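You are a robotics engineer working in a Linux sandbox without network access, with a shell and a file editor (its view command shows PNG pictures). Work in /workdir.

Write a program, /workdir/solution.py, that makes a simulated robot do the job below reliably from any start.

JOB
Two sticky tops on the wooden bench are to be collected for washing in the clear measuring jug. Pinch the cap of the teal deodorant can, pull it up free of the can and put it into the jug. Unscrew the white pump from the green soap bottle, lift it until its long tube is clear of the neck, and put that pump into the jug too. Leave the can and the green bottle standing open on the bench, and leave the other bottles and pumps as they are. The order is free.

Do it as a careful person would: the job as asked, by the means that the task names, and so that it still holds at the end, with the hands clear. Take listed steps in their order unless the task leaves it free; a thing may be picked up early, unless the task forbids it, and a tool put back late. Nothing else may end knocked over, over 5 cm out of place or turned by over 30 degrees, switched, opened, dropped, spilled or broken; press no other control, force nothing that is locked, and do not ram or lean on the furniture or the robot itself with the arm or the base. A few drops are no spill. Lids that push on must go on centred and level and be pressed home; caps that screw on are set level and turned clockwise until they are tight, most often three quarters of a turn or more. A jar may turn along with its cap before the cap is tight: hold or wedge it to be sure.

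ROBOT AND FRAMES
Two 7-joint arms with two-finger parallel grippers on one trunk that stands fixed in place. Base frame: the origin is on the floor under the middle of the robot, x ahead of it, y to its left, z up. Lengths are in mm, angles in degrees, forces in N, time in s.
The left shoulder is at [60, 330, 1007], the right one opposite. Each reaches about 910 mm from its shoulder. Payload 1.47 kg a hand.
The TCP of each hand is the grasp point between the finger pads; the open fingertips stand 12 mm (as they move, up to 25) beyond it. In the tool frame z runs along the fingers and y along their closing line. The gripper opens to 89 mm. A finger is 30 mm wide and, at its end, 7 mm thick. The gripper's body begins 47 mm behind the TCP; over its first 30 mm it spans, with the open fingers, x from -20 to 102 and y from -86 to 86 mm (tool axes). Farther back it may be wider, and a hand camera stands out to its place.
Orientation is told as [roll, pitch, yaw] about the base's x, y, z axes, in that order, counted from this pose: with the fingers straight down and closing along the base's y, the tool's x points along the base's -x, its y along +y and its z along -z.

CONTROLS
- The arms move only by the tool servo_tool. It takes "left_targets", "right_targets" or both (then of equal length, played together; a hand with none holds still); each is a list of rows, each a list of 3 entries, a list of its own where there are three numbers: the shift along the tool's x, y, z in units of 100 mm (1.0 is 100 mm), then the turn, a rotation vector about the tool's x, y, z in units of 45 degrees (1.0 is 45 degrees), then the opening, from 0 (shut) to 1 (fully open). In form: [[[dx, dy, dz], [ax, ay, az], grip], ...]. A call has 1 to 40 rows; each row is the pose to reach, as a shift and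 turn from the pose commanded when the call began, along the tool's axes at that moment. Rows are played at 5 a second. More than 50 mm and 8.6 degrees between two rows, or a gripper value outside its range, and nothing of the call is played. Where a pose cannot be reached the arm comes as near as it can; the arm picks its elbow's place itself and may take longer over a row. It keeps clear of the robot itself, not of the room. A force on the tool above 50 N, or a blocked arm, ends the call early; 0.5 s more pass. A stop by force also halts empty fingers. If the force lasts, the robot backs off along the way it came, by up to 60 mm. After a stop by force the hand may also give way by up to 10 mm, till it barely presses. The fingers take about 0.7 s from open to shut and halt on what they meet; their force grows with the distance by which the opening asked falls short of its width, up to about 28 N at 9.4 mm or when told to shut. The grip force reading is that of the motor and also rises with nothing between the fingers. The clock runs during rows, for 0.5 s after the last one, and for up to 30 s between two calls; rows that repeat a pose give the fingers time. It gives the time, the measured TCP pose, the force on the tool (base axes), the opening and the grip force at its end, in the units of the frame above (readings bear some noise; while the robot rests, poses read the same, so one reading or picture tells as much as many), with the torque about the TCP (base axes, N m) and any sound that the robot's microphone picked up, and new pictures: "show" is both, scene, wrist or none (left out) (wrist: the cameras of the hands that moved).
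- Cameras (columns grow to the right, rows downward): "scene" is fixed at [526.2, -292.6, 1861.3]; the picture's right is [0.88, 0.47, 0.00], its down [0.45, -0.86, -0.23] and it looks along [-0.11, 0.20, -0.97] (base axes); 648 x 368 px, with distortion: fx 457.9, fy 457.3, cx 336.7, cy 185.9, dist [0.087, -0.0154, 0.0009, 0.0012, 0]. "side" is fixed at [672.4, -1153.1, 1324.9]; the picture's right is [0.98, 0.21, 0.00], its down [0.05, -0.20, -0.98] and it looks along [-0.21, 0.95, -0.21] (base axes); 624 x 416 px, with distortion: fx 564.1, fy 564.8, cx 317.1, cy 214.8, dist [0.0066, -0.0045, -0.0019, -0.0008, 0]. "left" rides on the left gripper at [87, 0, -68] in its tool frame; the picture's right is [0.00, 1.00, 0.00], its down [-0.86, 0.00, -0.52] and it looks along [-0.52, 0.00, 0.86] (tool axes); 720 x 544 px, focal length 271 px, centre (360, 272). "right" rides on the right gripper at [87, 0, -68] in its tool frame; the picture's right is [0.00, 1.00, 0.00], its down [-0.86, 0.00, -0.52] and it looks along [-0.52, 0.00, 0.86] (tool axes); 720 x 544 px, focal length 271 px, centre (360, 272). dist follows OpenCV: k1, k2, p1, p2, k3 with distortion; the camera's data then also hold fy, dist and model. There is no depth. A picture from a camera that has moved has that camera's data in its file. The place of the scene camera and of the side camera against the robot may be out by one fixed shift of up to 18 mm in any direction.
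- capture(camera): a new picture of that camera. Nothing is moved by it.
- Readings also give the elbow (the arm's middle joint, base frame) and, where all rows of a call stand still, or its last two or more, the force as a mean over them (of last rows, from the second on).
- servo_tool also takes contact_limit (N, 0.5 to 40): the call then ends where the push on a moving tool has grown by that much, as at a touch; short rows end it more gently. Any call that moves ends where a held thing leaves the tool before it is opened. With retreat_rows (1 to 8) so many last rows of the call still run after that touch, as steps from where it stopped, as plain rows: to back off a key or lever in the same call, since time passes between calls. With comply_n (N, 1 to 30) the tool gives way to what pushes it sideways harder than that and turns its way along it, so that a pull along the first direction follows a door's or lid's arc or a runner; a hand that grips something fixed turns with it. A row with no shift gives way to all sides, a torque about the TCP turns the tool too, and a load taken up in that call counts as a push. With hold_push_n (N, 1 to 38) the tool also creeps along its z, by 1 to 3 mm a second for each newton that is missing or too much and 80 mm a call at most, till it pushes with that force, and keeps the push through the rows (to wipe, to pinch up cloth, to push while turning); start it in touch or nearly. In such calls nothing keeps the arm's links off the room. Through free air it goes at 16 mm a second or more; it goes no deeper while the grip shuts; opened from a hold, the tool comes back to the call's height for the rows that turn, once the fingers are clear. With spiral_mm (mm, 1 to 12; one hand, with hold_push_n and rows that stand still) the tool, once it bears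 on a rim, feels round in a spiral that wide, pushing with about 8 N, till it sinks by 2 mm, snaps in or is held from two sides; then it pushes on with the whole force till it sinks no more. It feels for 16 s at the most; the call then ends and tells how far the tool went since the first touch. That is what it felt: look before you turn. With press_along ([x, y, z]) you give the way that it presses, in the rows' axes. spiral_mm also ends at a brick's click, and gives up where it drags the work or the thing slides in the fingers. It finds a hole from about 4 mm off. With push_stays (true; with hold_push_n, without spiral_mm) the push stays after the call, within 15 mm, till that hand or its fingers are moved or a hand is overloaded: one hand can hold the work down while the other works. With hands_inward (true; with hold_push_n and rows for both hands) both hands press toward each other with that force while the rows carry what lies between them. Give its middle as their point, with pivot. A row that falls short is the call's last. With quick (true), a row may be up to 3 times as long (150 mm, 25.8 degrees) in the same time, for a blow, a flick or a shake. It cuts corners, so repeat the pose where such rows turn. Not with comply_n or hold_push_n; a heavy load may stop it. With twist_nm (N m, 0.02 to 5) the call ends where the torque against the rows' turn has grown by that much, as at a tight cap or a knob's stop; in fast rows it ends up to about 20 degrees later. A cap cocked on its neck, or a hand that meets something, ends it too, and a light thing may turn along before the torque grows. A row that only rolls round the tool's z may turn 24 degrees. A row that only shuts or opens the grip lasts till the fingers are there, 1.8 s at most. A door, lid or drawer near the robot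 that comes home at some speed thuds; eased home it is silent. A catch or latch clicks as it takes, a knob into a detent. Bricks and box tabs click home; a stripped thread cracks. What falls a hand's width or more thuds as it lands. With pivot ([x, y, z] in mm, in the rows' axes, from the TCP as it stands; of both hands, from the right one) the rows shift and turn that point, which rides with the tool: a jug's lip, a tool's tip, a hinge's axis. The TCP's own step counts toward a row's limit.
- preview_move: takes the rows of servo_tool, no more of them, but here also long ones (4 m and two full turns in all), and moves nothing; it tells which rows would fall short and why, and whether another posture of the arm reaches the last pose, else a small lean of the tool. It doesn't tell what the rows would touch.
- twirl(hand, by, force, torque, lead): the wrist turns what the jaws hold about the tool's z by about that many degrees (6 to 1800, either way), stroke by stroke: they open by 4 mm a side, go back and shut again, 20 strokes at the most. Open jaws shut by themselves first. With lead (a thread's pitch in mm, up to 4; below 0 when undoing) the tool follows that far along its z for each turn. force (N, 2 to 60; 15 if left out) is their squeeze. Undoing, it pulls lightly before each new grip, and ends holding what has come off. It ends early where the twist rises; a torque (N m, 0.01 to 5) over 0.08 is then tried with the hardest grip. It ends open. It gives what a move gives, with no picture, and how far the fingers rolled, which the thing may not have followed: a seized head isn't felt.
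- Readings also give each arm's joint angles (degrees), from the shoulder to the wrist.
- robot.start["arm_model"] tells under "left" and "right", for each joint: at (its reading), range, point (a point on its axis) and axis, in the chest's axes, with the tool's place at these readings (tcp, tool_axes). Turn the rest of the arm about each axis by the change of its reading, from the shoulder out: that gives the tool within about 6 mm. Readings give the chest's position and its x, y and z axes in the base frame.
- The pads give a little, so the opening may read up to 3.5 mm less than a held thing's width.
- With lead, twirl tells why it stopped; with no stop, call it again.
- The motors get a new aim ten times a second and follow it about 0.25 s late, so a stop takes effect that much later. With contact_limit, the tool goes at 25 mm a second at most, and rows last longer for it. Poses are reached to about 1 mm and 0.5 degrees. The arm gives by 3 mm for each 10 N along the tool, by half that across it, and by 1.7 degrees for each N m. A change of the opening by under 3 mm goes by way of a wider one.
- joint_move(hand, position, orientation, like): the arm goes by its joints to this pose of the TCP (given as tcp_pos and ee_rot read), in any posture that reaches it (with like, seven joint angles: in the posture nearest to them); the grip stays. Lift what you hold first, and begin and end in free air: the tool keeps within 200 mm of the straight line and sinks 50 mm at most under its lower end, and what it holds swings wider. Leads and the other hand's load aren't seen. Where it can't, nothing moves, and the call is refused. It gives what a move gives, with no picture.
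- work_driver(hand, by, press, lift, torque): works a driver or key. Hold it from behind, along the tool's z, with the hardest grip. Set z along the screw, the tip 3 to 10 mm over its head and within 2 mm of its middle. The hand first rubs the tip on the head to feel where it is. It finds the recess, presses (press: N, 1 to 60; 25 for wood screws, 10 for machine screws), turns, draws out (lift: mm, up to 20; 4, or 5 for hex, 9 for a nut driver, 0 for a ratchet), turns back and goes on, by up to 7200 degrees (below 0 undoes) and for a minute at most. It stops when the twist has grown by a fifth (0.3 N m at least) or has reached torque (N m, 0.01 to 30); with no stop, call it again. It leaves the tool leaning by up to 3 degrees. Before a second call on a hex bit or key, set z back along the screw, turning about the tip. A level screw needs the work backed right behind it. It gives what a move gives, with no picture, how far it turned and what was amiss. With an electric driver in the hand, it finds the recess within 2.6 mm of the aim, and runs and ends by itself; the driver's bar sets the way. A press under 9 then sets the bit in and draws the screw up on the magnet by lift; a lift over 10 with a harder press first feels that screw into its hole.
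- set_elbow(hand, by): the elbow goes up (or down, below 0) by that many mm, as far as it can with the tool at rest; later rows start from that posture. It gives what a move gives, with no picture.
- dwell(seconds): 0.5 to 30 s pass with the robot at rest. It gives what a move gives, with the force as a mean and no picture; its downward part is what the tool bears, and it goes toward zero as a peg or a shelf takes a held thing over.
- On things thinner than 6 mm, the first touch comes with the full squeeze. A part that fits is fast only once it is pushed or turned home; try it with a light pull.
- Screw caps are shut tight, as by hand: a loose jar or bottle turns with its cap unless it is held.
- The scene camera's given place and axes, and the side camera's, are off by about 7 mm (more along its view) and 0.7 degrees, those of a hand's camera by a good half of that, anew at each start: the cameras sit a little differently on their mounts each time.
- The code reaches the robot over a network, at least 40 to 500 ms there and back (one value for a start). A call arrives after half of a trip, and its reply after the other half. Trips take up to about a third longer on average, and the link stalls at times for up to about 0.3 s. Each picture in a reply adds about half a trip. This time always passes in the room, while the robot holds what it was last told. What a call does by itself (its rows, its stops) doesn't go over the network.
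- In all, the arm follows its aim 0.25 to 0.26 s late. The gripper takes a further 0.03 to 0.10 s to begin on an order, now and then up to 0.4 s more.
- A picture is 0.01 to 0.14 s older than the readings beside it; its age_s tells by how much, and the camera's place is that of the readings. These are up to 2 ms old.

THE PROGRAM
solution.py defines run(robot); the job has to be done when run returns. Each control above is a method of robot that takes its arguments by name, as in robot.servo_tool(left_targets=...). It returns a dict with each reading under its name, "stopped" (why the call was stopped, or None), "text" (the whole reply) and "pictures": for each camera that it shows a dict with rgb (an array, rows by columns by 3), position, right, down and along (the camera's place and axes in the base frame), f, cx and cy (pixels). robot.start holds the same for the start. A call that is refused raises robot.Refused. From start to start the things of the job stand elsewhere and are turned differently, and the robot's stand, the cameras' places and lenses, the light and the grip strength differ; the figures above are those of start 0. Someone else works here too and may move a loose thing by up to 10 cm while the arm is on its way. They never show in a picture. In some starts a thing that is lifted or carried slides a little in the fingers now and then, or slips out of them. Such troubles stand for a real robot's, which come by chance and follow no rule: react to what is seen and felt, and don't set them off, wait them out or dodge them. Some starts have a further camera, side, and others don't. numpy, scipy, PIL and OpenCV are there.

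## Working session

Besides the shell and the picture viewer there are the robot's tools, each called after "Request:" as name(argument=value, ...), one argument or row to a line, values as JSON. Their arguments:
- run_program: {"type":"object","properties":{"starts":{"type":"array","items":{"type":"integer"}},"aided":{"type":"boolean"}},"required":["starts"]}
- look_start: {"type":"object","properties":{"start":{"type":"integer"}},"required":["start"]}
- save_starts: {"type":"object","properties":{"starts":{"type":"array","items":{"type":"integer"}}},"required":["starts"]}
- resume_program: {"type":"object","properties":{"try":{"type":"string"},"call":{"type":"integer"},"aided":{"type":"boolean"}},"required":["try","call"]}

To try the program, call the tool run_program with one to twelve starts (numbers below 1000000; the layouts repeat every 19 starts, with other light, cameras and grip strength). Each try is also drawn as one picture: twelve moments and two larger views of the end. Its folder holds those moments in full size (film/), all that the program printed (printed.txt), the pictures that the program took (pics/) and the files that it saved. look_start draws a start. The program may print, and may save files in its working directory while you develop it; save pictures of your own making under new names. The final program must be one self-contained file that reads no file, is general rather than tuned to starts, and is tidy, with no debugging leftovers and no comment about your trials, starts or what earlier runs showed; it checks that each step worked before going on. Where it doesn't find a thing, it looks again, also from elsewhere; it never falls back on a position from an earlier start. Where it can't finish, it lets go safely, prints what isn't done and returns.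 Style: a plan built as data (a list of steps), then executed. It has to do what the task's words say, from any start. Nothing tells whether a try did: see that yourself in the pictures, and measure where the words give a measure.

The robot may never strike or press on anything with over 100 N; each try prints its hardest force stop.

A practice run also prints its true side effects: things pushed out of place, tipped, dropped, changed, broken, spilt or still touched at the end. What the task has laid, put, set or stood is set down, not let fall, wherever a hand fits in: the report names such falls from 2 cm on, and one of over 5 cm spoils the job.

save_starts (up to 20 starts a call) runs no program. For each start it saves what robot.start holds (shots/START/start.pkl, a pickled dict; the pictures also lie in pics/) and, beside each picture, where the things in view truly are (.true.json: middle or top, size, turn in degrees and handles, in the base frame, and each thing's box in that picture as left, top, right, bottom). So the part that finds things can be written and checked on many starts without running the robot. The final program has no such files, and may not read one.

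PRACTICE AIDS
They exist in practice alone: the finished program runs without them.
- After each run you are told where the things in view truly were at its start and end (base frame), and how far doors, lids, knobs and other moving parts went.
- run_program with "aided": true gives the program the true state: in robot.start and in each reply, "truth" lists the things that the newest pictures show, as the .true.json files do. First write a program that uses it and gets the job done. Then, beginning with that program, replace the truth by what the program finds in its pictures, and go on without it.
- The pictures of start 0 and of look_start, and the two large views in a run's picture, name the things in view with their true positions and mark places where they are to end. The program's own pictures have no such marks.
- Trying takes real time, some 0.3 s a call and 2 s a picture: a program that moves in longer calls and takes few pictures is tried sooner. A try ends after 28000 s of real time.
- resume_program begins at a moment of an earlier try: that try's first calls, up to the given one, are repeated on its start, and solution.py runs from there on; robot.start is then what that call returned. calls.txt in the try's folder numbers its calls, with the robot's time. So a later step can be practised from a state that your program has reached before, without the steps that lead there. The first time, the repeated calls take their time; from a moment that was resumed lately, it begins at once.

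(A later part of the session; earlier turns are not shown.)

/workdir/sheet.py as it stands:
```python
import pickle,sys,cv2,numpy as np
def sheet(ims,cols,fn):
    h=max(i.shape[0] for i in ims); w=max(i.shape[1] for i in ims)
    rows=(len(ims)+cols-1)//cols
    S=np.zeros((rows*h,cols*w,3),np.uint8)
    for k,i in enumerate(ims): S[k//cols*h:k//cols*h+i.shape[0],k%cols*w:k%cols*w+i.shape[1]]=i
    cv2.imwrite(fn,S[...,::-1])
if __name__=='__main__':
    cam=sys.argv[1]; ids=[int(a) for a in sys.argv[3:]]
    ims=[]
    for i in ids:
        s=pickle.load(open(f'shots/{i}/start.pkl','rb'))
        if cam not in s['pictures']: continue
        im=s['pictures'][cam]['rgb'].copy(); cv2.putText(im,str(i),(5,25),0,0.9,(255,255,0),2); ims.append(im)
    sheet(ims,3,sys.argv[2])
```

View /workdir/v/a.png

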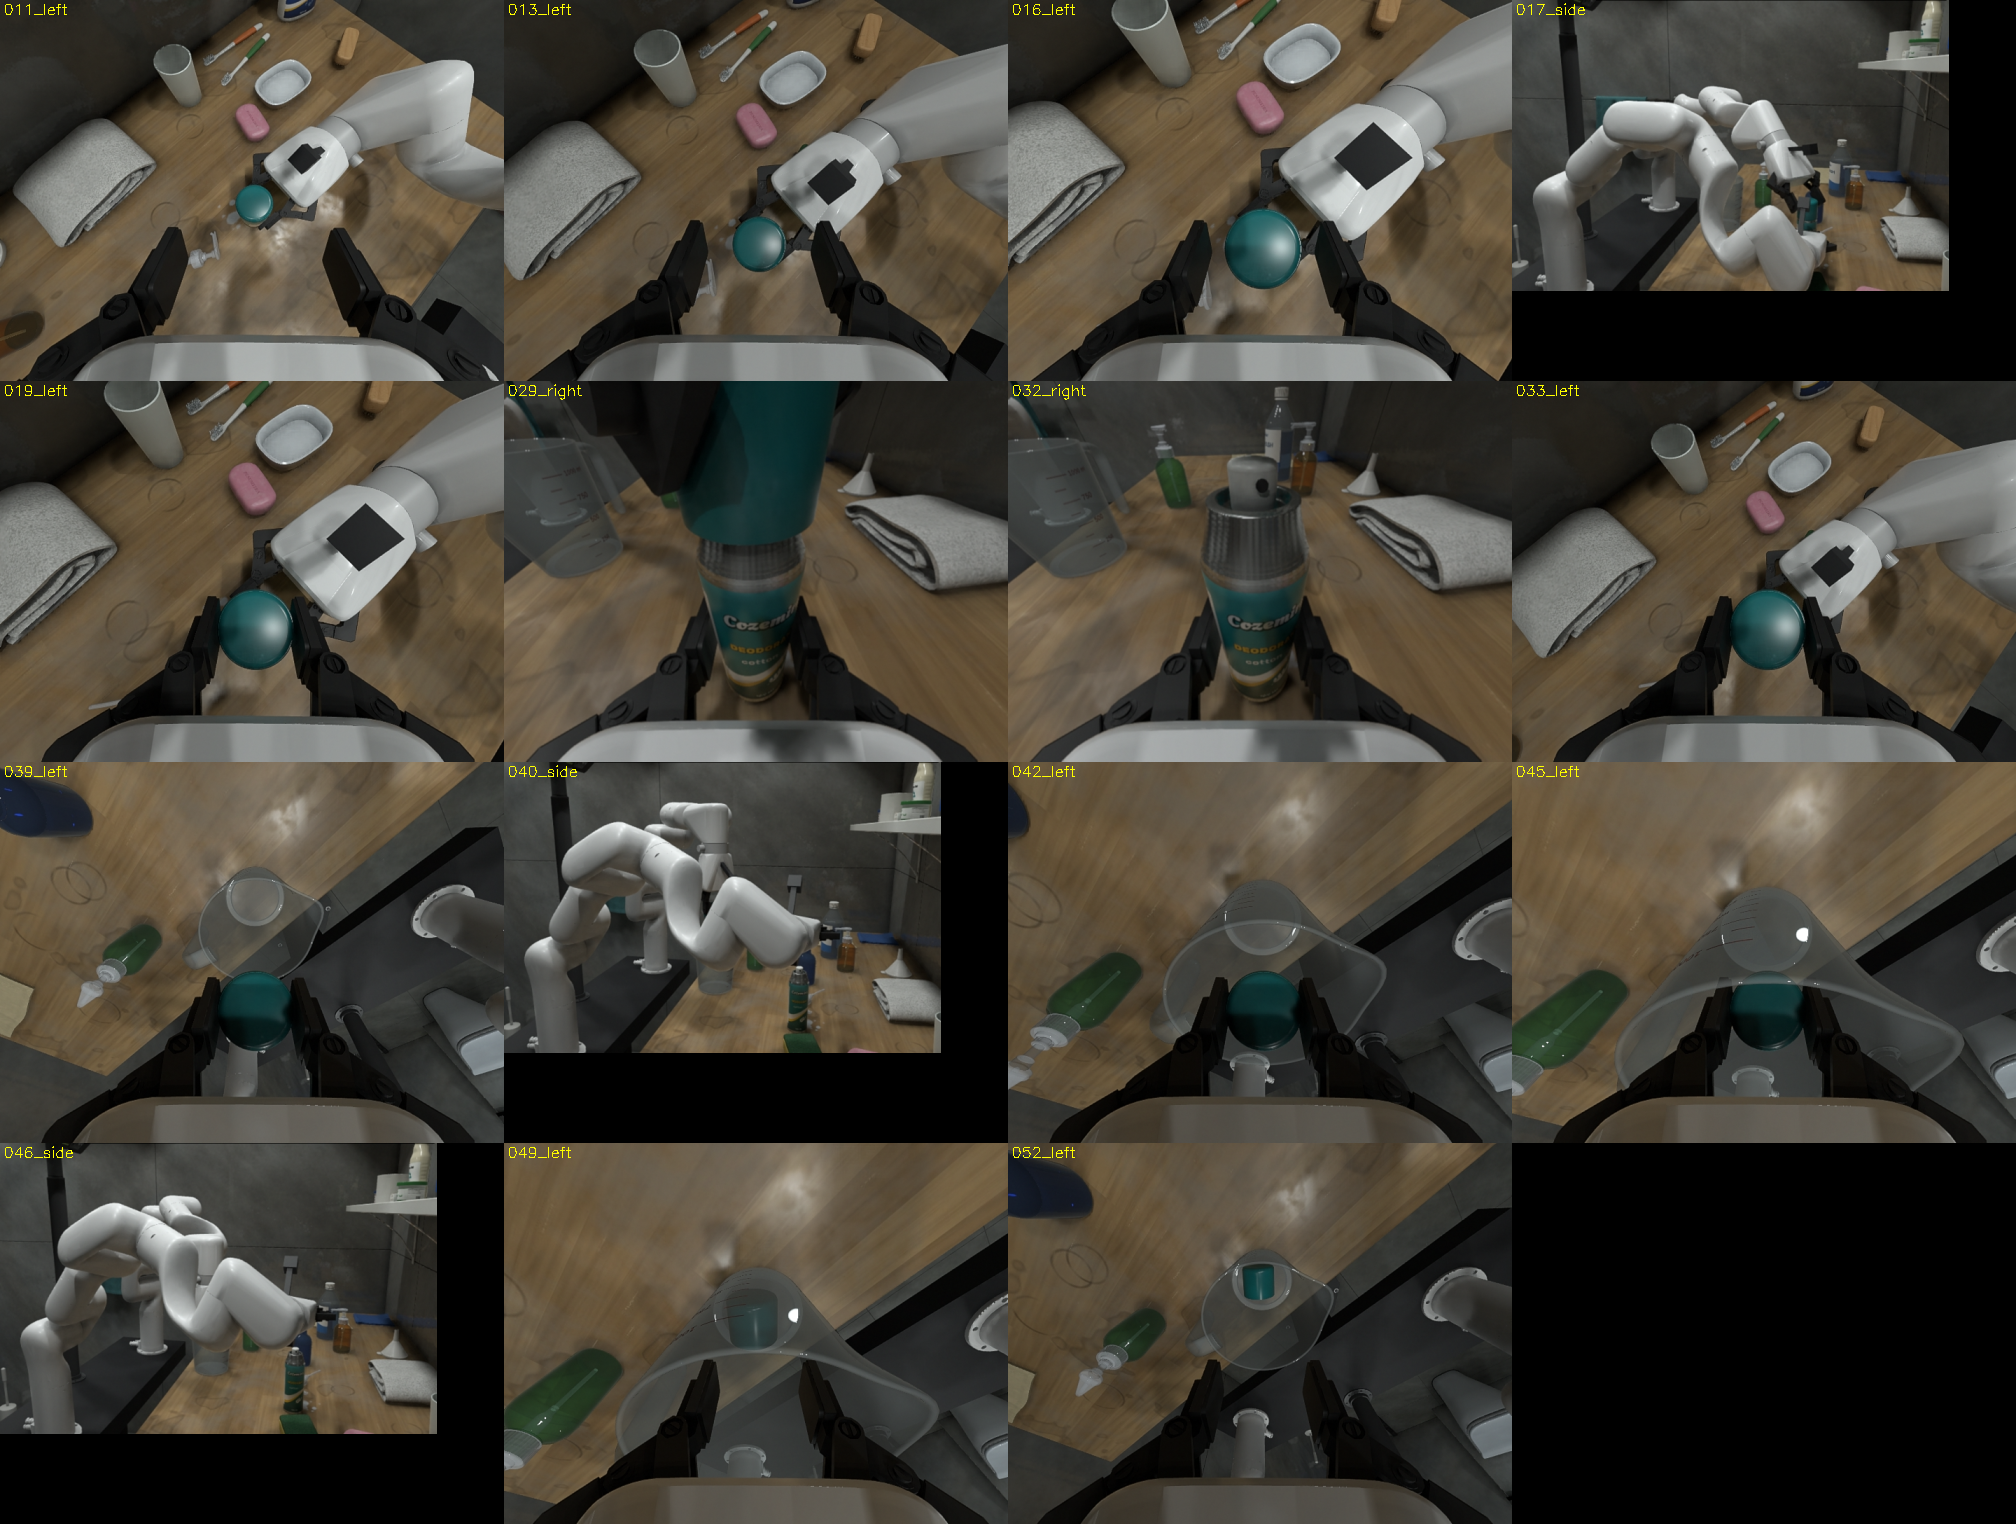

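```bash
mkdir -p /workdir/src; cd /workdir; cat > src/a_geom.py <<'E'
"""Collect the deodorant cap and the soap pump in the measuring jug.

One hand holds the can or the bottle on the bench from the side while the other takes
the top off and lowers it into the jug. Things are found with the two hand cameras, and
every hold is chosen with a sphere model of the arms. Lengths in mm, angles in degrees.
"""
from collections import namedtuple

import cv2
import numpy as np
from scipy.optimize import minimize
from scipy.spatial.transform import Rotation

HANDS = ("left", "right")
OTHER = {"left": "right", "right": "left"}
SIDE = {"left": 1.0, "right": -1.0}
UP = np.array([0.0, 0.0, 1.0])
FULL_OPEN = 89.0

# Sizes of the things; heights are in the base frame.
BENCH = 850.0
CLUTTER_TOP = BENCH + 34
JUG_RIM, JUG_FLOOR, JUG_RADIUS, JUG_FOOT_RADIUS = BENCH + 145, BENCH + 4, 60.0, 46.0
CAP_BOTTOM, CAP_TOP, CAN_RADIUS = BENCH + 123, BENCH + 166, 24.0
BOTTLE_SHOULDER, BOTTLE_NECK, BOTTLE_RADIUS = BENCH + 76, BENCH + 111, 29.0
PUMP_TOP, COLLAR_WIDTH, NOZZLE_REACH = BENCH + 147, 32.0, 45.0
COLLAR_GRIP = BENCH + 125
TUBE_BELOW_TCP = 118.0
THREAD_LEAD = 4.0

Pose = namedtuple("Pose", "p R")


class Setback(Exception):
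    """A step did not give what it should have."""


# ---------------------------------------------------------------- geometry

TOOL_DOWN = np.diag([-1.0, 1.0, -1.0])


def heading(angle):
    """Level unit vector at this angle from the base's x."""
    a = np.radians(angle)
    return np.array([np.cos(a), np.sin(a), 0.0])


def bearing(vector):
    return np.degrees(np.arctan2(vector[1], vector[0]))


def wrap(angle):
    return (angle + 180.0) % 360.0 - 180.0


def at(xy, z):
    return np.array([xy[0], xy[1], z], float)


def apart(a, b):
    return float(np.hypot(a[0] - b[0], a[1] - b[1]))


def turn(axis, angle):
    """Rotation matrix about a unit axis."""
    x, y, z = axis
    k = np.array([[0, -z, y], [z, 0, -x], [-y, x, 0]])
    a = np.radians(angle)
    return np.eye(3) + np.sin(a) * k + (1 - np.cos(a)) * (k @ k)


def turn_between(first, second):
    """Rotation vector from one orientation to another, in the axes of the first."""
    return Rotation.from_matrix(first.T @ second).as_rotvec(degrees=True)


def facing(azimuth, dip, roll=0.0):
    """Tool axes with the fingers toward azimuth and dip below level; roll 0 is camera on top."""
    d = np.radians(dip)
    z = heading(azimuth) * np.cos(d) - UP * np.sin(d)
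    x = heading(azimuth) * np.sin(d) + UP * np.cos(d)
    return np.column_stack([x, np.cross(z, x), z]) @ turn(UP, roll)


def shifted(pose, shift):
    return Pose(pose.p + shift, pose.R)


def between(first, second, share):
    spin = Rotation.from_rotvec(share * turn_between(first.R, second.R), degrees=True)
    return Pose(first.p + share * (second.p - first.p), first.R @ spin.as_matrix())


def steps_between(first, second, length, angle):
    return int(max(1, np.ceil(np.linalg.norm(second.p - first.p) / length),
                   np.ceil(np.linalg.norm(turn_between(first.R, second.R)) / angle)))


# ---------------------------------------------------------------- model of the robot

def hand_spheres(pose, width):
    """Spheres (x, y, z, radius) that cover fingers, linkage, body, camera and wrist."""
    tip = 25 - 13 * (width / FULL_OPEN) ** 3
    rows = [(0, 0, -70, 25), (0, 0, -132, 44), (0, 0, -165, 50), (0, 0, -203, 45), (0, 0, -240, 48),
            (-35, 0, -95, 23), (87, 0, -68, 22), (68, 0, -90, 11), (50, 0, -108, 11)]
    for s in (-1, 1):
        rows += [(x, s * (width / 2 + 5), tip - back, 9) for x in (-7, 7) for back in (8, 22, 36)]
        rows += [(0, s * (width / 2 + 8), tip - 48, 14), (0, s * (width * 0.41 + 26), tip - 62, 14),
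                 (0, s * (width * 0.32 + 44), tip - 76, 15), (0, s * 50, -76, 15),
                 (0, s * 28, -70, 25), (0, s * 16, -100, 37)]
    rows = np.array(rows, float)
    rows[:, :3] = rows[:, :3] @ pose.R.T + pose.p
    return rows


def chain(points, radius, count):
    """Spheres along a broken line."""
    share = np.linspace(0, 1, count)[:, None]
    centres = np.vstack([a + share * (b - a) for a, b in zip(points, points[1:])])
    return np.column_stack([centres, np.full(len(centres), radius)])


def sphere_gap(first, second):
    distance = np.linalg.norm(first[:, None, :3] - second[None, :, :3], axis=2)
    return float((distance - first[:, None, 3] - second[None, :, 3]).min())


def post_gap(spheres, posts):
    """Least room between spheres and upright cylinders (x, y, radius, top)."""
    if not len(posts):
        return np.inf
    posts = np.asarray(posts, float)
    out = np.linalg.norm(spheres[:, None, :2] - posts[None, :, :2], axis=2) - posts[:, 2]
    above = spheres[:, None, 2] - posts[:, 3]
    distance = np.where((out > 0) & (above > 0), np.hypot(out, above), np.maximum(out, above))
    return float((distance - spheres[:, None, 3]).min())


def lowest(spheres):
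    return float((spheres[:, 2] - spheres[:, 3]).min())


class Arm:
    """Kinematics of one arm, from the model that the robot gives at the start."""
    LIMIT_MARGIN = 6.0
    LEAST_ELBOW_BEND = 36.0

    def __init__(self, model, chest, chest_axes):
        axes = np.array(chest_axes, float)
        self.zero = np.array(model["at"], float)
        self.low, self.high = (np.array(model["range"], float) + [self.LIMIT_MARGIN, -self.LIMIT_MARGIN]).T
        self.low[3] = self.LEAST_ELBOW_BEND
        self.points = np.array(model["point"]) @ axes + chest
        self.axes = np.array(model["axis"]) @ axes
        self.axes /= np.linalg.norm(self.axes, axis=1)[:, None]
        self.tool = Pose(np.array(model["tcp"]) @ axes + chest, (np.array(model["tool_axes"]) @ axes).T)
        self.shoulder = self.points[0]

    def forward(self, q):
        """Tool pose, joint points and joint axes at the joint angles q."""
        rot, shift = np.eye(3), np.zeros(3)
        points, axes = np.empty((7, 3)), np.empty((7, 3))
        for i in range(7):
            points[i], axes[i] = rot @ self.points[i] + shift, rot @ self.axes[i]
            rot = rot @ turn(self.axes[i], q[i] - self.zero[i])
            shift = points[i] - rot @ self.points[i]
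        return Pose(rot @ self.tool.p + shift, rot @ self.tool.R), points, axes

    def solve(self, pose, q):
        """Joint angles near q that give the pose, or None."""
        q = np.array(q, float)
        for _ in range(35):
            now, points, axes = self.forward(q)
            error = np.r_[(pose.p - now.p) / 300, np.radians(now.R @ turn_between(now.R, pose.R))]
            if np.linalg.norm(error) < 2e-3:
                return q
            jacobian = np.vstack([np.cross(axes, now.p - points).T / 300, axes.T])
            step = np.degrees(jacobian.T @ np.linalg.solve(jacobian @ jacobian.T + 1e-3 * np.eye(6), error))
            q = np.clip(q + step * min(1.0, 25 / np.abs(step).max()), self.low, self.high)
        return None

    def follow(self, q, poses):
        """Joint angles along straight lines through the poses, or None where the arm can't follow."""
        track = [np.array(q, float)]
        last = self.forward(q)[0]
        for pose in poses:
            count = steps_between(last, pose, 60, 20)
            for k in range(1, count + 1):
                q = self.solve(between(last, pose, k / count), track[-1])
                if q is None or np.abs(q - track[-1]).max() > 40:
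                    return None
                track.append(q)
            last = pose
        return track

    def postures(self, pose):
        """Elbow-up joint angles for the pose, one for each way of bending the wrist."""
        wrist = pose.p - 247 * pose.R[:, 2]
        swing = self.axes[0][2] * bearing(wrist - self.shoulder)
        level = abs(pose.R[2, 2]) < 0.5
        wrists = ([(-100, 90, 140), (100, 90, -140), (0, -40, 0)] if level
                  else [(0, 70, 0), (0, 70, 120), (0, 70, -120)])
        found = []
        for seed in wrists:
            q = self.solve(pose, [swing, 25, 0, 100, *seed])
            if q is not None and all(np.abs(q - known).max() > 30 for known in found):
                found.append(q)
        return found

    def link_spheres(self, q):
        _, points, axes = self.forward(q)
        elbow, wrist = points[3], points[5]
        bend = wrist + axes[4] * np.dot(elbow - wrist, axes[4])
        return np.vstack([chain([points[0], elbow], 62, 6), chain([bend, wrist], 56, 8), [[*wrist, 66]]])

    def spheres(self, q, width):
        return np.vstack([hand_spheres(self.forward(q)[0], width), self.link_spheres(q)])

E
cat > src/b_rig.py <<'E'

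# ---------------------------------------------------------------- moving the robot

class Rig:
    """The robot with its latest readings and the poses last commanded."""

    def __init__(self, robot):
        self.robot = robot
        self.reading = dict(robot.start)
        self.arms = {hand: Arm(robot.start["arm_model"][hand], np.array(robot.start["chest position"]),
                               robot.start["chest axes"]) for hand in HANDS}
        self.aim = {hand: self.pose(hand) for hand in HANDS}
        self.opening = {hand: FULL_OPEN for hand in HANDS}

    def call(self, control, **arguments):
        try:
            reply = getattr(self.robot, control)(**arguments)
        except self.robot.Refused as refusal:
            raise Setback(f"{control} was refused ({refusal})") from None
        self.reading.update(reply)
        return reply

    def pose(self, hand):
        rot = Rotation.from_euler("xyz", self.reading[f"{hand}_ee_rot"], degrees=True).as_matrix()
        return Pose(np.array(self.reading[f"{hand}_tcp_pos"], float), rot @ TOOL_DOWN)

    def joints(self, hand):
        return np.array(self.reading[f"{hand}_joint angles"], float)

    def width(self, hand):
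        return float(self.reading[f"{hand}_grip_width"])

    def force(self, hand):
        return np.array(self.reading[f"{hand}_contact_force"], float)

    def spheres(self, hand):
        return np.vstack([hand_spheres(self.pose(hand), self.width(hand)),
                          self.arms[hand].link_spheres(self.joints(hand))])

    def grips(self, hand, width, slack=5.0):
        return self.opening[hand] == 0 and abs(self.width(hand) - width) < slack

    def play(self, hand, poses, **options):
        """Play poses as rows; True if the hand got to the last one."""
        for first in range(0, len(poses), 40):
            start, part = self.aim[hand], poses[first:first + 40]
            rows = [[(start.R.T @ (pose.p - start.p) / 100).tolist(),
                     (turn_between(start.R, pose.R) / 45).tolist(), self.opening[hand] / FULL_OPEN]
                    for pose in part]
            reply = self.call("servo_tool", **{f"{hand}_targets": rows}, **options)
            now = self.pose(hand)
            if reply["stopped"] or steps_between(now, part[-1], 7, 4) > 1:
                self.aim[hand] = now
                return False
            self.aim[hand] = part[-1]
        return True

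    def move(self, hand, *goals, pace=30.0, rest=0, **options):
        """Straight lines through the goals, pace mm a row, then rest rows standing still."""
        poses, last = [], self.aim[hand]
        for goal in goals:
            count = steps_between(last, goal, pace, 7.5)
            poses += [between(last, goal, k / count) for k in range(1, count + 1)]
            last = goal
        return self.play(hand, poses + [last] * rest, **options)

    def reach(self, hand, *goals, **options):
        if not self.move(hand, *goals, **options):
            raise Setback(f"the {hand} hand was stopped on its way ({self.reading['stopped'] or 'fell short'})")

    def shift(self, hand, shift, **options):
        return self.move(hand, shifted(self.aim[hand], shift), **options)

    def roll(self, hand, angle, rise=0.0, pace=20.0, rest=0):
        """Roll about the tool's z, anticlockwise as seen from behind the hand."""
        start, count = self.aim[hand], int(max(1, np.ceil(abs(angle) / pace)))
        poses = [Pose(start.p + UP * rise * k / count, start.R @ turn(UP, -angle * k / count))
                 for k in range(1, count + 1)]
        return self.play(hand, poses + poses[-1:] * rest)

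    def grip(self, hand, opening):
        self.opening[hand] = float(opening)
        self.play(hand, [self.aim[hand]] * 4)

    def swing(self, hand, pose, q):
        """Go by the joints to the pose, in the posture q."""
        angles = Rotation.from_matrix(pose.R @ TOOL_DOWN).as_euler("xyz", degrees=True)
        reply = self.call("joint_move", hand=hand, position=pose.p.tolist(), orientation=angles.tolist(),
                          like=[float(a) for a in q])
        if reply["stopped"] or steps_between(self.pose(hand), pose, 7, 4) > 1:
            self.aim[hand] = self.pose(hand)
            raise Setback(f"the {hand} arm did not get to its new posture ({reply['stopped']})")
        self.aim[hand] = pose

E
cat > src/d_plan.py <<'E'

# ---------------------------------------------------------------- choosing holds

Hold = namedtuple("Hold", "holder grasp q_high slide top q_top room")
STAND_OFF = 50.0
SWING_HEIGHT = BENCH + 285
PINCH_OPENING, COLLAR_OPENING = 70.0, 52.0


def jug_posts(jug):
    centre, handle = at(jug.xy, 0), heading(jug.angle)
    return [(*jug.xy, JUG_RADIUS + 1, JUG_RIM), (*(centre - 55 * handle)[:2], 18, JUG_RIM),
            (*(centre + 72 * handle)[:2], 11, JUG_RIM - 6), (*(centre + 92 * handle)[:2], 11, JUG_RIM - 12)]


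def bottle_posts(bottle):
    spots = [at(bottle.xy, 0) + reach * heading(bottle.angle) for reach in (0, 20, NOZZLE_REACH - 8)]
    return [(*bottle.xy, BOTTLE_RADIUS, BOTTLE_NECK)] + [(*p[:2], r, PUMP_TOP) for p, r in zip(spots, (16, 10, 8))]


def can_posts(can):
    return [(*can.xy, CAN_RADIUS, CAP_TOP)]


def side_grasp(xy, height, azimuth, dip):
    """The thing's axis lies between the front halves of the pads."""
    rot = facing(azimuth, dip)
    return Pose(at(xy, height) - 11 * rot[:, 2], rot)


def stand_off(grasp):
    return shifted(grasp, -STAND_OFF * heading(bearing(grasp.R[:, 2])))


def raised(pose, height):
    return Pose(at(pose.p, height), pose.R)


def cap_grasp(xy, rot):
    return Pose(at(xy, CAP_TOP - 16) - 10 * rot[:, 2], rot)


def track_room(arm, track, width, posts):
    """Least room between an arm along a track and the posts, the bench and the things lying on it."""
    return min(min(post_gap(arm.spheres(q, width), posts), lowest(arm.link_spheres(q)) - CLUTTER_TOP + 15)
               for q in track)


def side_holds(arm, xy, slide, stances, posts):
    """Side grasps of a standing thing as (room, grasp), the roomiest first."""
    found = []
    outward = bearing(at(xy, 0) - arm.shoulder)
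    for azimuth in np.arange(-100, 101, 10):
        if abs(wrap(azimuth - outward)) > 115:
            continue
        for height, dip in stances:
            grasp = side_grasp(xy, height, azimuth, dip)
            poses = [grasp, between(grasp, stand_off(grasp), 0.5), stand_off(grasp), shifted(grasp, slide)]
            found.append((min(post_gap(hand_spheres(pose, FULL_OPEN), posts) for pose in poses), grasp))
    return sorted(found, key=lambda entry: -entry[0])


def holder_posture(arm, grasp, slide, posts):
    """The best way down to a side grasp as (room, joints up high, joints when holding), or None."""
    best = None
    for q in arm.postures(grasp):
        out = arm.follow(q, [stand_off(grasp), raised(stand_off(grasp), SWING_HEIGHT)])
        along = arm.follow(q, [shifted(grasp, slide)])
        if out is None or along is None:
            continue
        track = np.array(out + along)
        spare = min((track - arm.low).min(), (arm.high - track).min())
        straight_wrist = np.abs(track[:, 5]).min() < 15
        room = min(track_room(arm, track, FULL_OPEN, posts), 12 + 2 * spare)
        if not straight_wrist and (best is None or room > best[0]):
            best = (room, out[-1], along[-1])
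    return best


def cap_takes(arm, xy, posts):
    """Ways to pinch the cap as (room, grasp, joints above it, swept spheres)."""
    found = []
    outward = bearing(at(xy, 0) - arm.shoulder)
    for dip, swerve in [(90, s) for s in (0, -30, 30, -60, 60)] + [(d, s) for d in (70, 55, 45) for s in (0, -20, 20)]:
        grasp = cap_grasp(xy, facing(outward + swerve, dip))
        for q in arm.postures(grasp)[:1]:
            track = arm.follow(q, [shifted(grasp, 110 * UP)])
            if track is not None and min(q[5] for q in track) > 10:
                swept = np.vstack([arm.spheres(q, PINCH_OPENING) for q in track])
                found.append((post_gap(swept, posts), grasp, track[-1], swept))
    return found


def collar_takes(arm, xy, nozzle, posts):
    """Ways to grip the collar, the nozzle between the fingers and half a turn left in the wrist."""
    found = []
    for skew in (0, -14, 14):
        for azimuth in (nozzle + skew, nozzle + skew + 180):
            grasp = Pose(at(xy, COLLAR_GRIP), facing(azimuth, 90))
            stroke = [Pose(grasp.p, turn(UP, a) @ grasp.R) for a in (90, 180)]
            for q in arm.postures(grasp):
                up, around = arm.follow(q, [shifted(grasp, 155 * UP)]), arm.follow(q, stroke)
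                if up is not None and around is not None:
                    swept = np.vstack([arm.spheres(q, COLLAR_OPENING) for q in up + around])
                    found.append((post_gap(swept, posts), grasp, up[-1], swept))
        if found:
            break
    return found


def choose_hold(arms, holder, xy, slide, stances, takes, posts):
    """The pair of a side grasp and a grasp of the top that leaves most room, or None."""
    enough = 22.0
    tops = takes(arms[OTHER[holder]], at(xy, 0) + slide)
    pairs = []
    for room, grasp in side_holds(arms[holder], xy, slide, stances, posts) if tops else []:
        hand = hand_spheres(shifted(grasp, slide), 2 * CAN_RADIUS)
        pairs += [(min(room, top[0], sphere_gap(hand, top[3]) + 14), room, grasp, top) for top in tops if room > 3]
    best, postures = None, {}
    for bound, _, grasp, top in sorted(pairs, key=lambda pair: -min(pair[0], enough) - 0.01 * min(pair[1], 80)):
        if bound < 3 or (best and best.room >= min(bound, enough) - 1):
            break
        if id(grasp) not in postures:
            postures[id(grasp)] = holder_posture(arms[holder], grasp, slide, posts)
        if postures[id(grasp)]:
            room, q_high, q_holding = postures[id(grasp)]
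            room = min(bound, room, sphere_gap(arms[holder].link_spheres(q_holding), top[3]) - 5)
            if room > 3 and (best is None or room > best.room):
                best = Hold(holder, grasp, q_high, slide, top[1], top[2], room)
    return best

E
cat > tplan.py <<'E'
import pickle,json,time,sys
exec(open('src/a_geom.py').read()+open('src/b_rig.py').read()+open('src/d_plan.py').read())
np.set_printoptions(precision=0,suppress=True,linewidth=200)
Spot=namedtuple('Spot','xy angle')
def truth(i):
    T={}
    for c in('scene','left','right','side'):
        for o in json.load(open(f'shots/{i}/pics/000_{c}.true.json'))['things']: T.setdefault(o['name'],o)
    J=T['measuring jug']
    return Spot(np.array(T['deodorant can']['centre'][:2]),0),Spot(np.array(T['soap bottle']['centre'][:2]),90),Spot(np.array(J['centre'][:2])-14.6*heading(J['yaw'])[:2],J['yaw'])
s=pickle.load(open('shots/0/start.pkl','rb'))
arms={h:Arm(s['arm_model'][h],np.array(s['chest position']),s['chest axes']) for h in HANDS}
def show(h):
    if h is None: return 'None'
    z=h.grasp.R[:,2]; t=h.top.R
    return f'az {bearing(z):.0f} z {h.grasp.p[2]:.0f} room {h.room:.0f} q {h.q_high} top x {bearing(t[:,0]):.0f} dip {np.degrees(np.arcsin(min(1,-t[2,2]))):.0f} {h.q_top}'
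if __name__=='__main__':
  for i in range(19):
    can,bo,jug=truth(i); t=time.time()
    P=jug_posts(jug)+bottle_posts(bo)
    h=choose_hold(arms,'right',can.xy,np.zeros(3),[(938,4),(925,14)],lambda a,xy:cap_takes(a,xy,P),P)
    print(i,'can',show(h),f'{time.time()-t:.1f}s'); t=time.time()
    P=jug_posts(jug)+can_posts(can)
    h=choose_hold(arms,'right',bo.xy,np.zeros(3),[(909,4)],lambda a,xy:collar_takes(a,xy,90,P),P)
    print('   bot',show(h),f'{time.time()-t:.1f}s')
E
python3 tplan.py
```

```text
0 can az 90 z 939 room 37 q [ -23.   39.   -2.   68.   80.  112. -110.] top x -45 dip 45 [45. 52. -0. 36.  0. 47.  0.] 1.4s
   bot az -10 z 910 room 8 q [ 70.  15.   5. 103. -90.  84. 117.] top x -90 dip 90 [ 18.   3.   6.  87.  -0.  90. -65.] 0.3s
1 can az 70 z 939 room 36 q [ -52.   -2.   -6.  122.   64.  120. -128.] top x -64 dip 45 [64. 36. -0. 63.  0. 36.  0.] 1.2s
   bot az -10 z 910 room 8 q [ 64.  18.   5.  99. -93.  79. 116.] top x -90 dip 90 [ 15.  13.   9.  74.  -2.  93. -67.] 0.3s
2 can az 70 z 939 room 27 q [ -37.  -42.   -7.  157.   72.  106. -117.] top x -61 dip 90 [ 61.  38.  -0.  38.   0. 104.   0.] 2.0s
   bot az -10 z 910 room 8 q [ 74.  34.   5.  75. -90.  87. 109.] top x -90 dip 90 [  7.  -4.   6.  95.   0.  89. -78.] 0.2s
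3 can None 0.8s
   bot az -10 z 910 room 8 q [ 72.  24.   5.  90. -90.  86. 114.] top x -90 dip 90 [ 13.  -1.   6.  92.   0.  90. -71.] 0.3s
4 can None 1.3s
   bot az -10 z 910 room 8 q [ 72.  24.   5.  90. -90.  86. 114.] top x -90 dip 90 [ 13.  -1.   6.  92.   0.  90. -71.] 0.4s
5 can az 90 z 939 room 44 q [ -38.   27.   -3.   85.   69.  126. -120.] top x -56 dip 45 [56. 52. -0. 36.  0. 47.  0.] 1.4s
   bot az -10 z 910 room 8 q [ 74.  34.   5.  75. -90.  87. 109.] top x -90 dip 90 [  7.  -4.   6.  95.   0.  89. -78.] 0.3s
6 can az 100 z 939 room 42 q [  -7.   11.   -5.  107.   77.  108. -121.] top x -44 dip 70 [44. 14. -0. 81.  0. 65.  0.] 0.8s
   bot None 0.4s
7 can az 70 z 939 room 32 q [ -36.  -32.   -7.  150.   73.  105. -120.] top x -59 dip 70 [59. 18. -0. 75.  0. 66.  0.] 0.5s
   bot az -10 z 910 room 8 q [ 70.  15.   5. 103. -90.  84. 117.] top x -90 dip 90 [ 18.   3.   6.  87.  -0.  90. -65.] 0.2s
8 can None 1.0s
   bot az -10 z 910 room 8 q [ 72.  24.   5.  90. -90.  86. 114.] top x -90 dip 90 [ 13.  -1.   6.  92.   0.  90. -71.] 0.2s
9 can az 100 z 939 room 17 q [ -11.   15.   -5.  102.   75.  111. -121.] top x -46 dip 70 [46. 21. -0. 71.  0. 68.  0.] 0.5s
   bot az -10 z 910 room 8 q [ 72.  24.   5.  90. -90.  86. 114.] top x -90 dip 90 [ 13.  -1.   6.  92.   0.  90. -71.] 0.3s
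10 can az 90 z 939 room 38 q [ -14.   -1.   -6.  121.   76.  105. -123.] top x -49 dip 70 [49. 18. -0. 75.  0. 66.  0.] 0.6s
   bot az -10 z 910 room 8 q [ 72.  24.   5.  90. -90.  86. 114.] top x -90 dip 90 [ 13.  -1.   6.  92.   0.  90. -71.] 0.4s
11 can az 100 z 939 room 42 q [ -15.   33.   -3.   76.   78.  115. -113.] top x -43 dip 55 [43. 29. -0. 68.  0. 48.  0.] 1.2s
   bot az -10 z 910 room 8 q [ 74.  34.   5.  75. -90.  87. 109.] top x -90 dip 90 [  7.  -4.   6.  95.   0.  89. -78.] 0.4s
12 can az 100 z 939 room 47 q [ -32.   22.   -4.   91.   65.  130. -125.] top x -57 dip 55 [57. 36. -0. 57.  0. 53.  0.] 1.1s
   bot az -10 z 910 room 8 q [ 74.  34.   5.  75. -90.  87. 109.] top x -90 dip 90 [  7.  -4.   6.  95.   0.  89. -78.] 0.3s
13 can az 70 z 939 room 36 q [ -52.   -1.   -6.  121.   65.  120. -128.] top x -63 dip 45 [63. 38. -0. 60.  0. 37.  0.] 1.2s
   bot az -10 z 910 room 8 q [ 72.  24.   5.  90. -90.  86. 114.] top x -90 dip 90 [ 13.  -1.   6.  92.   0.  90. -71.] 0.3s
14 can az 100 z 939 room 43 q [ -16.   29.   -3.   82.   76.  116. -116.] top x -45 dip 55 [45. 26. -0. 72.  0. 47.  0.] 1.0s
   bot az -10 z 910 room 8 q [ 72.  24.   5.  90. -90.  86. 114.] top x -90 dip 90 [ 13.  -1.   6.  92.   0.  90. -71.] 0.3s
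15 can None 1.2s
   bot az -10 z 910 room 8 q [ 72.  24.   5.  90. -90.  86. 114.] top x -90 dip 90 [ 13.  -1.   6.  92.   0.  90. -71.] 0.3s
16 can az 100 z 939 room 46 q [ -19.   11.   -5.  107.   70.  118. -124.] top x -52 dip 70 [52. 25. -0. 66.  0. 69.  0.] 1.0s
   bot az -10 z 910 room 8 q [ 74.  34.   5.  75. -90.  87. 109.] top x -90 dip 90 [  7.  -4.   6.  95.   0.  89. -78.] 0.3s
17 can None 0.9s
   bot az -10 z 910 room 8 q [ 64.  18.   5.  99. -93.  79. 116.] top x -90 dip 90 [ 15.  13.   9.  74.  -2.  93. -67.] 0.2s
18 can az 70 z 939 room 22 q [ -33.  -16.   -6.  137.   75.  104. -123.] top x -76 dip 70 [ 52.  42.   6.  38.   3.  82. -21.] 0.8s
   bot az -10 z 910 room 8 q [ 70.  15.   5. 103. -90.  84. 117.] top x -90 dip 90 [ 18.   3.   6.  87.  -0.  90. -65.] 0.3s
```

```bash
cd /workdir; python3 - <<'E'
s=open('src/a_geom.py').read()
s=s.replace("(87, 0, -68, 22), (68, 0, -90, 11), (50, 0, -108, 11)]","(95, 0, -83, 22), (74, 0, -102, 11), (56, 0, -118, 11)]")
open('src/a_geom.py','w').write(s)
s=open('src/d_plan.py').read()
s=s.replace('''def track_room(''','''def above_cap(grasp):
    """The way out with the cap: straight up till it is off, then up and back along the hand."""
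    clear = shifted(grasp, 45 * UP)
    return [clear, shifted(clear, 20 * UP - 45 * grasp.R[:, 2])]


def track_room(''')
s=s.replace("track = arm.follow(q, [shifted(grasp, 110 * UP)])","track = arm.follow(q, above_cap(grasp))")
s=s.replace("for d in (70, 55, 45)","for d in (70, 55, 42)")
s=s.replace("sphere_gap(hand, top[3]) + 14)","sphere_gap(hand, top[3]) + 10)")
open('src/d_plan.py','w').write(s)
E
python3 tplan.py | cut -c1-110 | head -40;  python3 - <<'E'
from tplan import *
can,bo,jug=truth(6); P=jug_posts(jug)+can_posts(can)
for r,g in side_holds(arms['right'],bo.xy,np.zeros(3),[(909,4)],P)[:8]:
    print(round(bearing(g.R[:,2])),round(r),arms['right'].postures(g),holder_posture(arms['right'],g,np.zeros(3),P))
E
```

```text
0 can az 90 z 939 room 40 q [ -23.   39.   -2.   68.   80.  112. -110.] top x -45 dip 42 [45. 35. -0. 69.  0. 
   bot az -10 z 910 room 7 q [ 70.  15.   5. 103. -90.  84. 117.] top x -90 dip 90 [ 18.   3.   6.  87.  -0.  
1 can az 70 z 939 room 39 q [ -52.   -2.   -6.  122.   64.  120. -128.] top x -64 dip 55 [64. 37. -0. 56.  0. 
   bot az -10 z 910 room 7 q [ 64.  18.   5.  99. -93.  79. 116.] top x -90 dip 90 [ 15.  13.   9.  74.  -2.  
2 can az 70 z 939 room 28 q [ -37.  -42.   -7.  157.   72.  106. -117.] top x -61 dip 90 [ 61.  37.  -0.  39. 
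   bot az -10 z 910 room 7 q [ 74.  34.   5.  75. -90.  87. 109.] top x -90 dip 90 [  7.  -4.   6.  95.   0.  
3 can az 90 z 939 room 38 q [ -20.   46.   -1.   56.   82.  109. -105.] top x -41 dip 42 [41. 38. -0. 64.  0. 
   bot az -10 z 910 room 7 q [ 72.  24.   5.  90. -90.  86. 114.] top x -90 dip 90 [ 13.  -1.   6.  92.   0.  
4 can az 100 z 939 room 41 q [ -35.   47.    2.   54.   73.  132. -109.] top x -53 dip 42 [53. 41. -0. 59.  0.
   bot az -10 z 910 room 7 q [ 72.  24.   5.  90. -90.  86. 114.] top x -90 dip 90 [ 13.  -1.   6.  92.   0.  
5 can az 90 z 939 room 40 q [ -38.   27.   -3.   85.   69.  126. -120.] top x -56 dip 42 [56. 35. -0. 69.  0. 
   bot az -10 z 910 room 7 q [ 74.  34.   5.  75. -90.  87. 109.] top x -90 dip 90 [  7.  -4.   6.  95.   0.  
6 can az 100 z 939 room 43 q [  -7.   11.   -5.  107.   77.  108. -121.] top x -44 dip 70 [44. 10.  0. 86.  0.
   bot None 0.3s
7 can az 70 z 939 room 35 q [ -36.  -32.   -7.  150.   73.  105. -120.] top x -59 dip 70 [59. 15. -0. 81.  0. 
   bot az -10 z 910 room 7 q [ 70.  15.   5. 103. -90.  84. 117.] top x -90 dip 90 [ 18.   3.   6.  87.  -0.  
8 can az 90 z 939 room 36 q [ -17.   52.   -1.   48.   84.  106. -101.] top x -39 dip 42 [39. 38. -0. 63.  0. 
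   bot az -10 z 910 room 7 q [ 72.  24.   5.  90. -90.  86. 114.] top x -90 dip 90 [ 13.  -1.   6.  92.   0.  
9 can az 100 z 939 room 17 q [ -11.   15.   -5.  102.   75.  111. -121.] top x -46 dip 70 [46. 17. -0. 77.  0.
   bot az -10 z 910 room 7 q [ 72.  24.   5.  90. -90.  86. 114.] top x -90 dip 90 [ 13.  -1.   6.  92.   0.  
10 can az 90 z 939 room 41 q [ -14.   -1.   -6.  121.   76.  105. -123.] top x -49 dip 70 [49. 15. -0. 81.  0.
   bot az -10 z 910 room 7 q [ 72.  24.   5.  90. -90.  86. 114.] top x -90 dip 90 [ 13.  -1.   6.  92.   0.  
11 can az 100 z 939 room 41 q [ -15.   33.   -3.   76.   78.  115. -113.] top x -43 dip 55 [43. 22. -0. 79.  0
   bot az -10 z 910 room 7 q [ 74.  34.   5.  75. -90.  87. 109.] top x -90 dip 90 [  7.  -4.   6.  95.   0.  
12 can az 100 z 939 room 43 q [ -32.   22.   -4.   91.   65.  130. -125.] top x -57 dip 55 [57. 28. -0. 70.  0
   bot az -10 z 910 room 7 q [ 74.  34.   5.  75. -90.  87. 109.] top x -90 dip 90 [  7.  -4.   6.  95.   0.  
13 can az 70 z 939 room 38 q [ -52.   -1.   -6.  121.   65.  120. -128.] top x -63 dip 55 [63. 40. -0. 52.  0.
   bot az -10 z 910 room 7 q [ 72.  24.   5.  90. -90.  86. 114.] top x -90 dip 90 [ 13.  -1.   6.  92.   0.  
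14 can az 100 z 939 room 43 q [ -16.   29.   -3.   82.   76.  116. -116.] top x -45 dip 70 [45. 41. -0. 39.  0
   bot az -10 z 910 room 7 q [ 72.  24.   5.  90. -90.  86. 114.] top x -90 dip 90 [ 13.  -1.   6.  92.   0.  
15 can az 100 z 939 room 42 q [ -36.   43.    0.   61.   71.  133. -113.] top x -55 dip 42 [55. 39. -0. 62.  0
   bot az -10 z 910 room 7 q [ 72.  24.   5.  90. -90.  86. 114.] top x -90 dip 90 [ 13.  -1.   6.  92.   0.  
16 can az 100 z 939 room 44 q [ -19.   11.   -5.  107.   70.  118. -124.] top x -52 dip 70 [52. 21. -0. 72.  0
   bot az -10 z 910 room 7 q [ 74.  34.   5.  75. -90.  87. 109.] top x -90 dip 90 [  7.  -4.   6.  95.   0.  
17 can None 0.9s
   bot az -10 z 910 room 7 q [ 64.  18.   5.  99. -93.  79. 116.] top x -90 dip 90 [ 15.  13.   9.  74.  -2.  
18 can az 70 z 939 room 22 q [ -33.  -16.   -6.  137.   75.  104. -123.] top x -76 dip 70 [ 50.  35.   6.  51.
   bot az -10 z 910 room 7 q [ 70.  15.   5. 103. -90.  84. 117.] top x -90 dip 90 [ 18.   3.   6.  87.  -0.  
-60 53 [] None
-50 37 [] None
-40 19 [] None
-30 2 [array([ 67.,  68.,   2.,  52., -85.,  96., 121.]), array([ 42., 110., 112.,  55., 152., 123.,  86.])] (2.1570829659497335, array([ 72.,  59.,   1.,  36., -86., 103.,  96.]), array([ 67.,  68.,   2.,  52., -85.,  96., 121.]))
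-20 -8 [array([ 65.,  56.,   2.,  73., -90.,  86., 128.])] (-7.6213833976259195, array([ 69.,  39.,   4.,  68., -88.,  92., 107.]), array([ 65.,  56.,   2.,  73., -90.,  86., 128.]))
100 -19 [array([  29.,   46.,   -2.,   89.,  101.,   76., -136.])] (-55.645874456403476, array([  26.,   25.,   -5.,   89.,   93.,   78., -114.]), array([  29.,   46.,   -2.,   89.,  101.,   76., -136.]))
-10 -24 [array([ 64.,  48.,   2.,  87., -99.,  78., 135.])] (-12.011209386239639, array([ 67.,  27.,   5.,  86., -92.,  81., 113.]), array([ 64.,  48.,   2.,  87., -99.,  78., 135.]))
0 -24 [array([  62.,   42.,    1.,   97., -109.,   70.,  141.]), array([ 91.,  95., -78.,  46., 169., -45., -78.]), array([ 74.,  76., -13.,  54.,  90., -65., -49.])] (-15.78888206005464, array([ 64.,  18.,   4.,  99., -98.,  69., 117.]), array([  62.,   42.,    1.,   97., -109.,   70.,  141.]))
```

```bash
cd /workdir; cat > ov.py <<'E'
import json,cv2,numpy as np
def load(fn):
    c=json.load(open(fn+'.json')); c={k:np.array(v) if isinstance(v,list) else v for k,v in c.items()}; c['rgb']=cv2.imread(fn+'.png')[...,::-1].copy(); return c
def proj(c,P):
    d=np.asarray(P,float)-c['position']; z=d@c['along']; return np.stack([c['cx']+c['f']*(d@c['right'])/z,c['cy']+c['f']*(d@c['down'])/z],-1)
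def circ(xy,z,r,n=48):
    a=np.linspace(0,2*np.pi,n,endpoint=False); return np.c_[xy[0]+r*np.cos(a),xy[1]+r*np.sin(a),np.full(n,z)]
def draw(c,pts,box,k):
    x0,y0,x1,y1=box; im=cv2.resize((255*(c['rgb'][y0:y1,x0:x1]/255.)**.7).astype(np.uint8),None,fx=k,fy=k,interpolation=cv2.INTER_CUBIC)
    for P in pts:
        for u in proj(c,P): cv2.circle(im,(int((u[0]-x0)*k),int((u[1]-y0)*k)),1,(255,0,0),-1)
    return im
E
python3 - <<'E'
from ov import *
from sheet import sheet
import json
def jugpts(xy,yaw):
    h=np.array([np.cos(np.radians(yaw)),np.sin(np.radians(yaw)),0]); c=np.array([*xy,0])
    return [circ(xy,995,60),circ(xy,850,46),[c+h*r+[0,0,z] for r,z in[(60,980),(70,980),(80,980),(90,980),(101,970),(101,950),(101,930),(101,910),(101,890),(101,870)]],[c-h*71.5+[0,0,995]]]
ims=[draw(load('runs/004_start0/pics/069_left'),jugpts((407.5,-66),72),(270,130,470,320),3.2),draw(load('runs/002_start0/pics/002_left'),jugpts((407.5,-66),72),(0,0,280,220),2.6)]
for i,cam,box,k,J in((4,'side',(250,270,400,416),4,((396.5,-207.3),5)),):
    ims.append(draw(load(f'shots/{i}/pics/000_{cam}'),jugpts(*J),box,k))
sheet(ims,3,'v/a.png')
E
```

```text
(no output)
```

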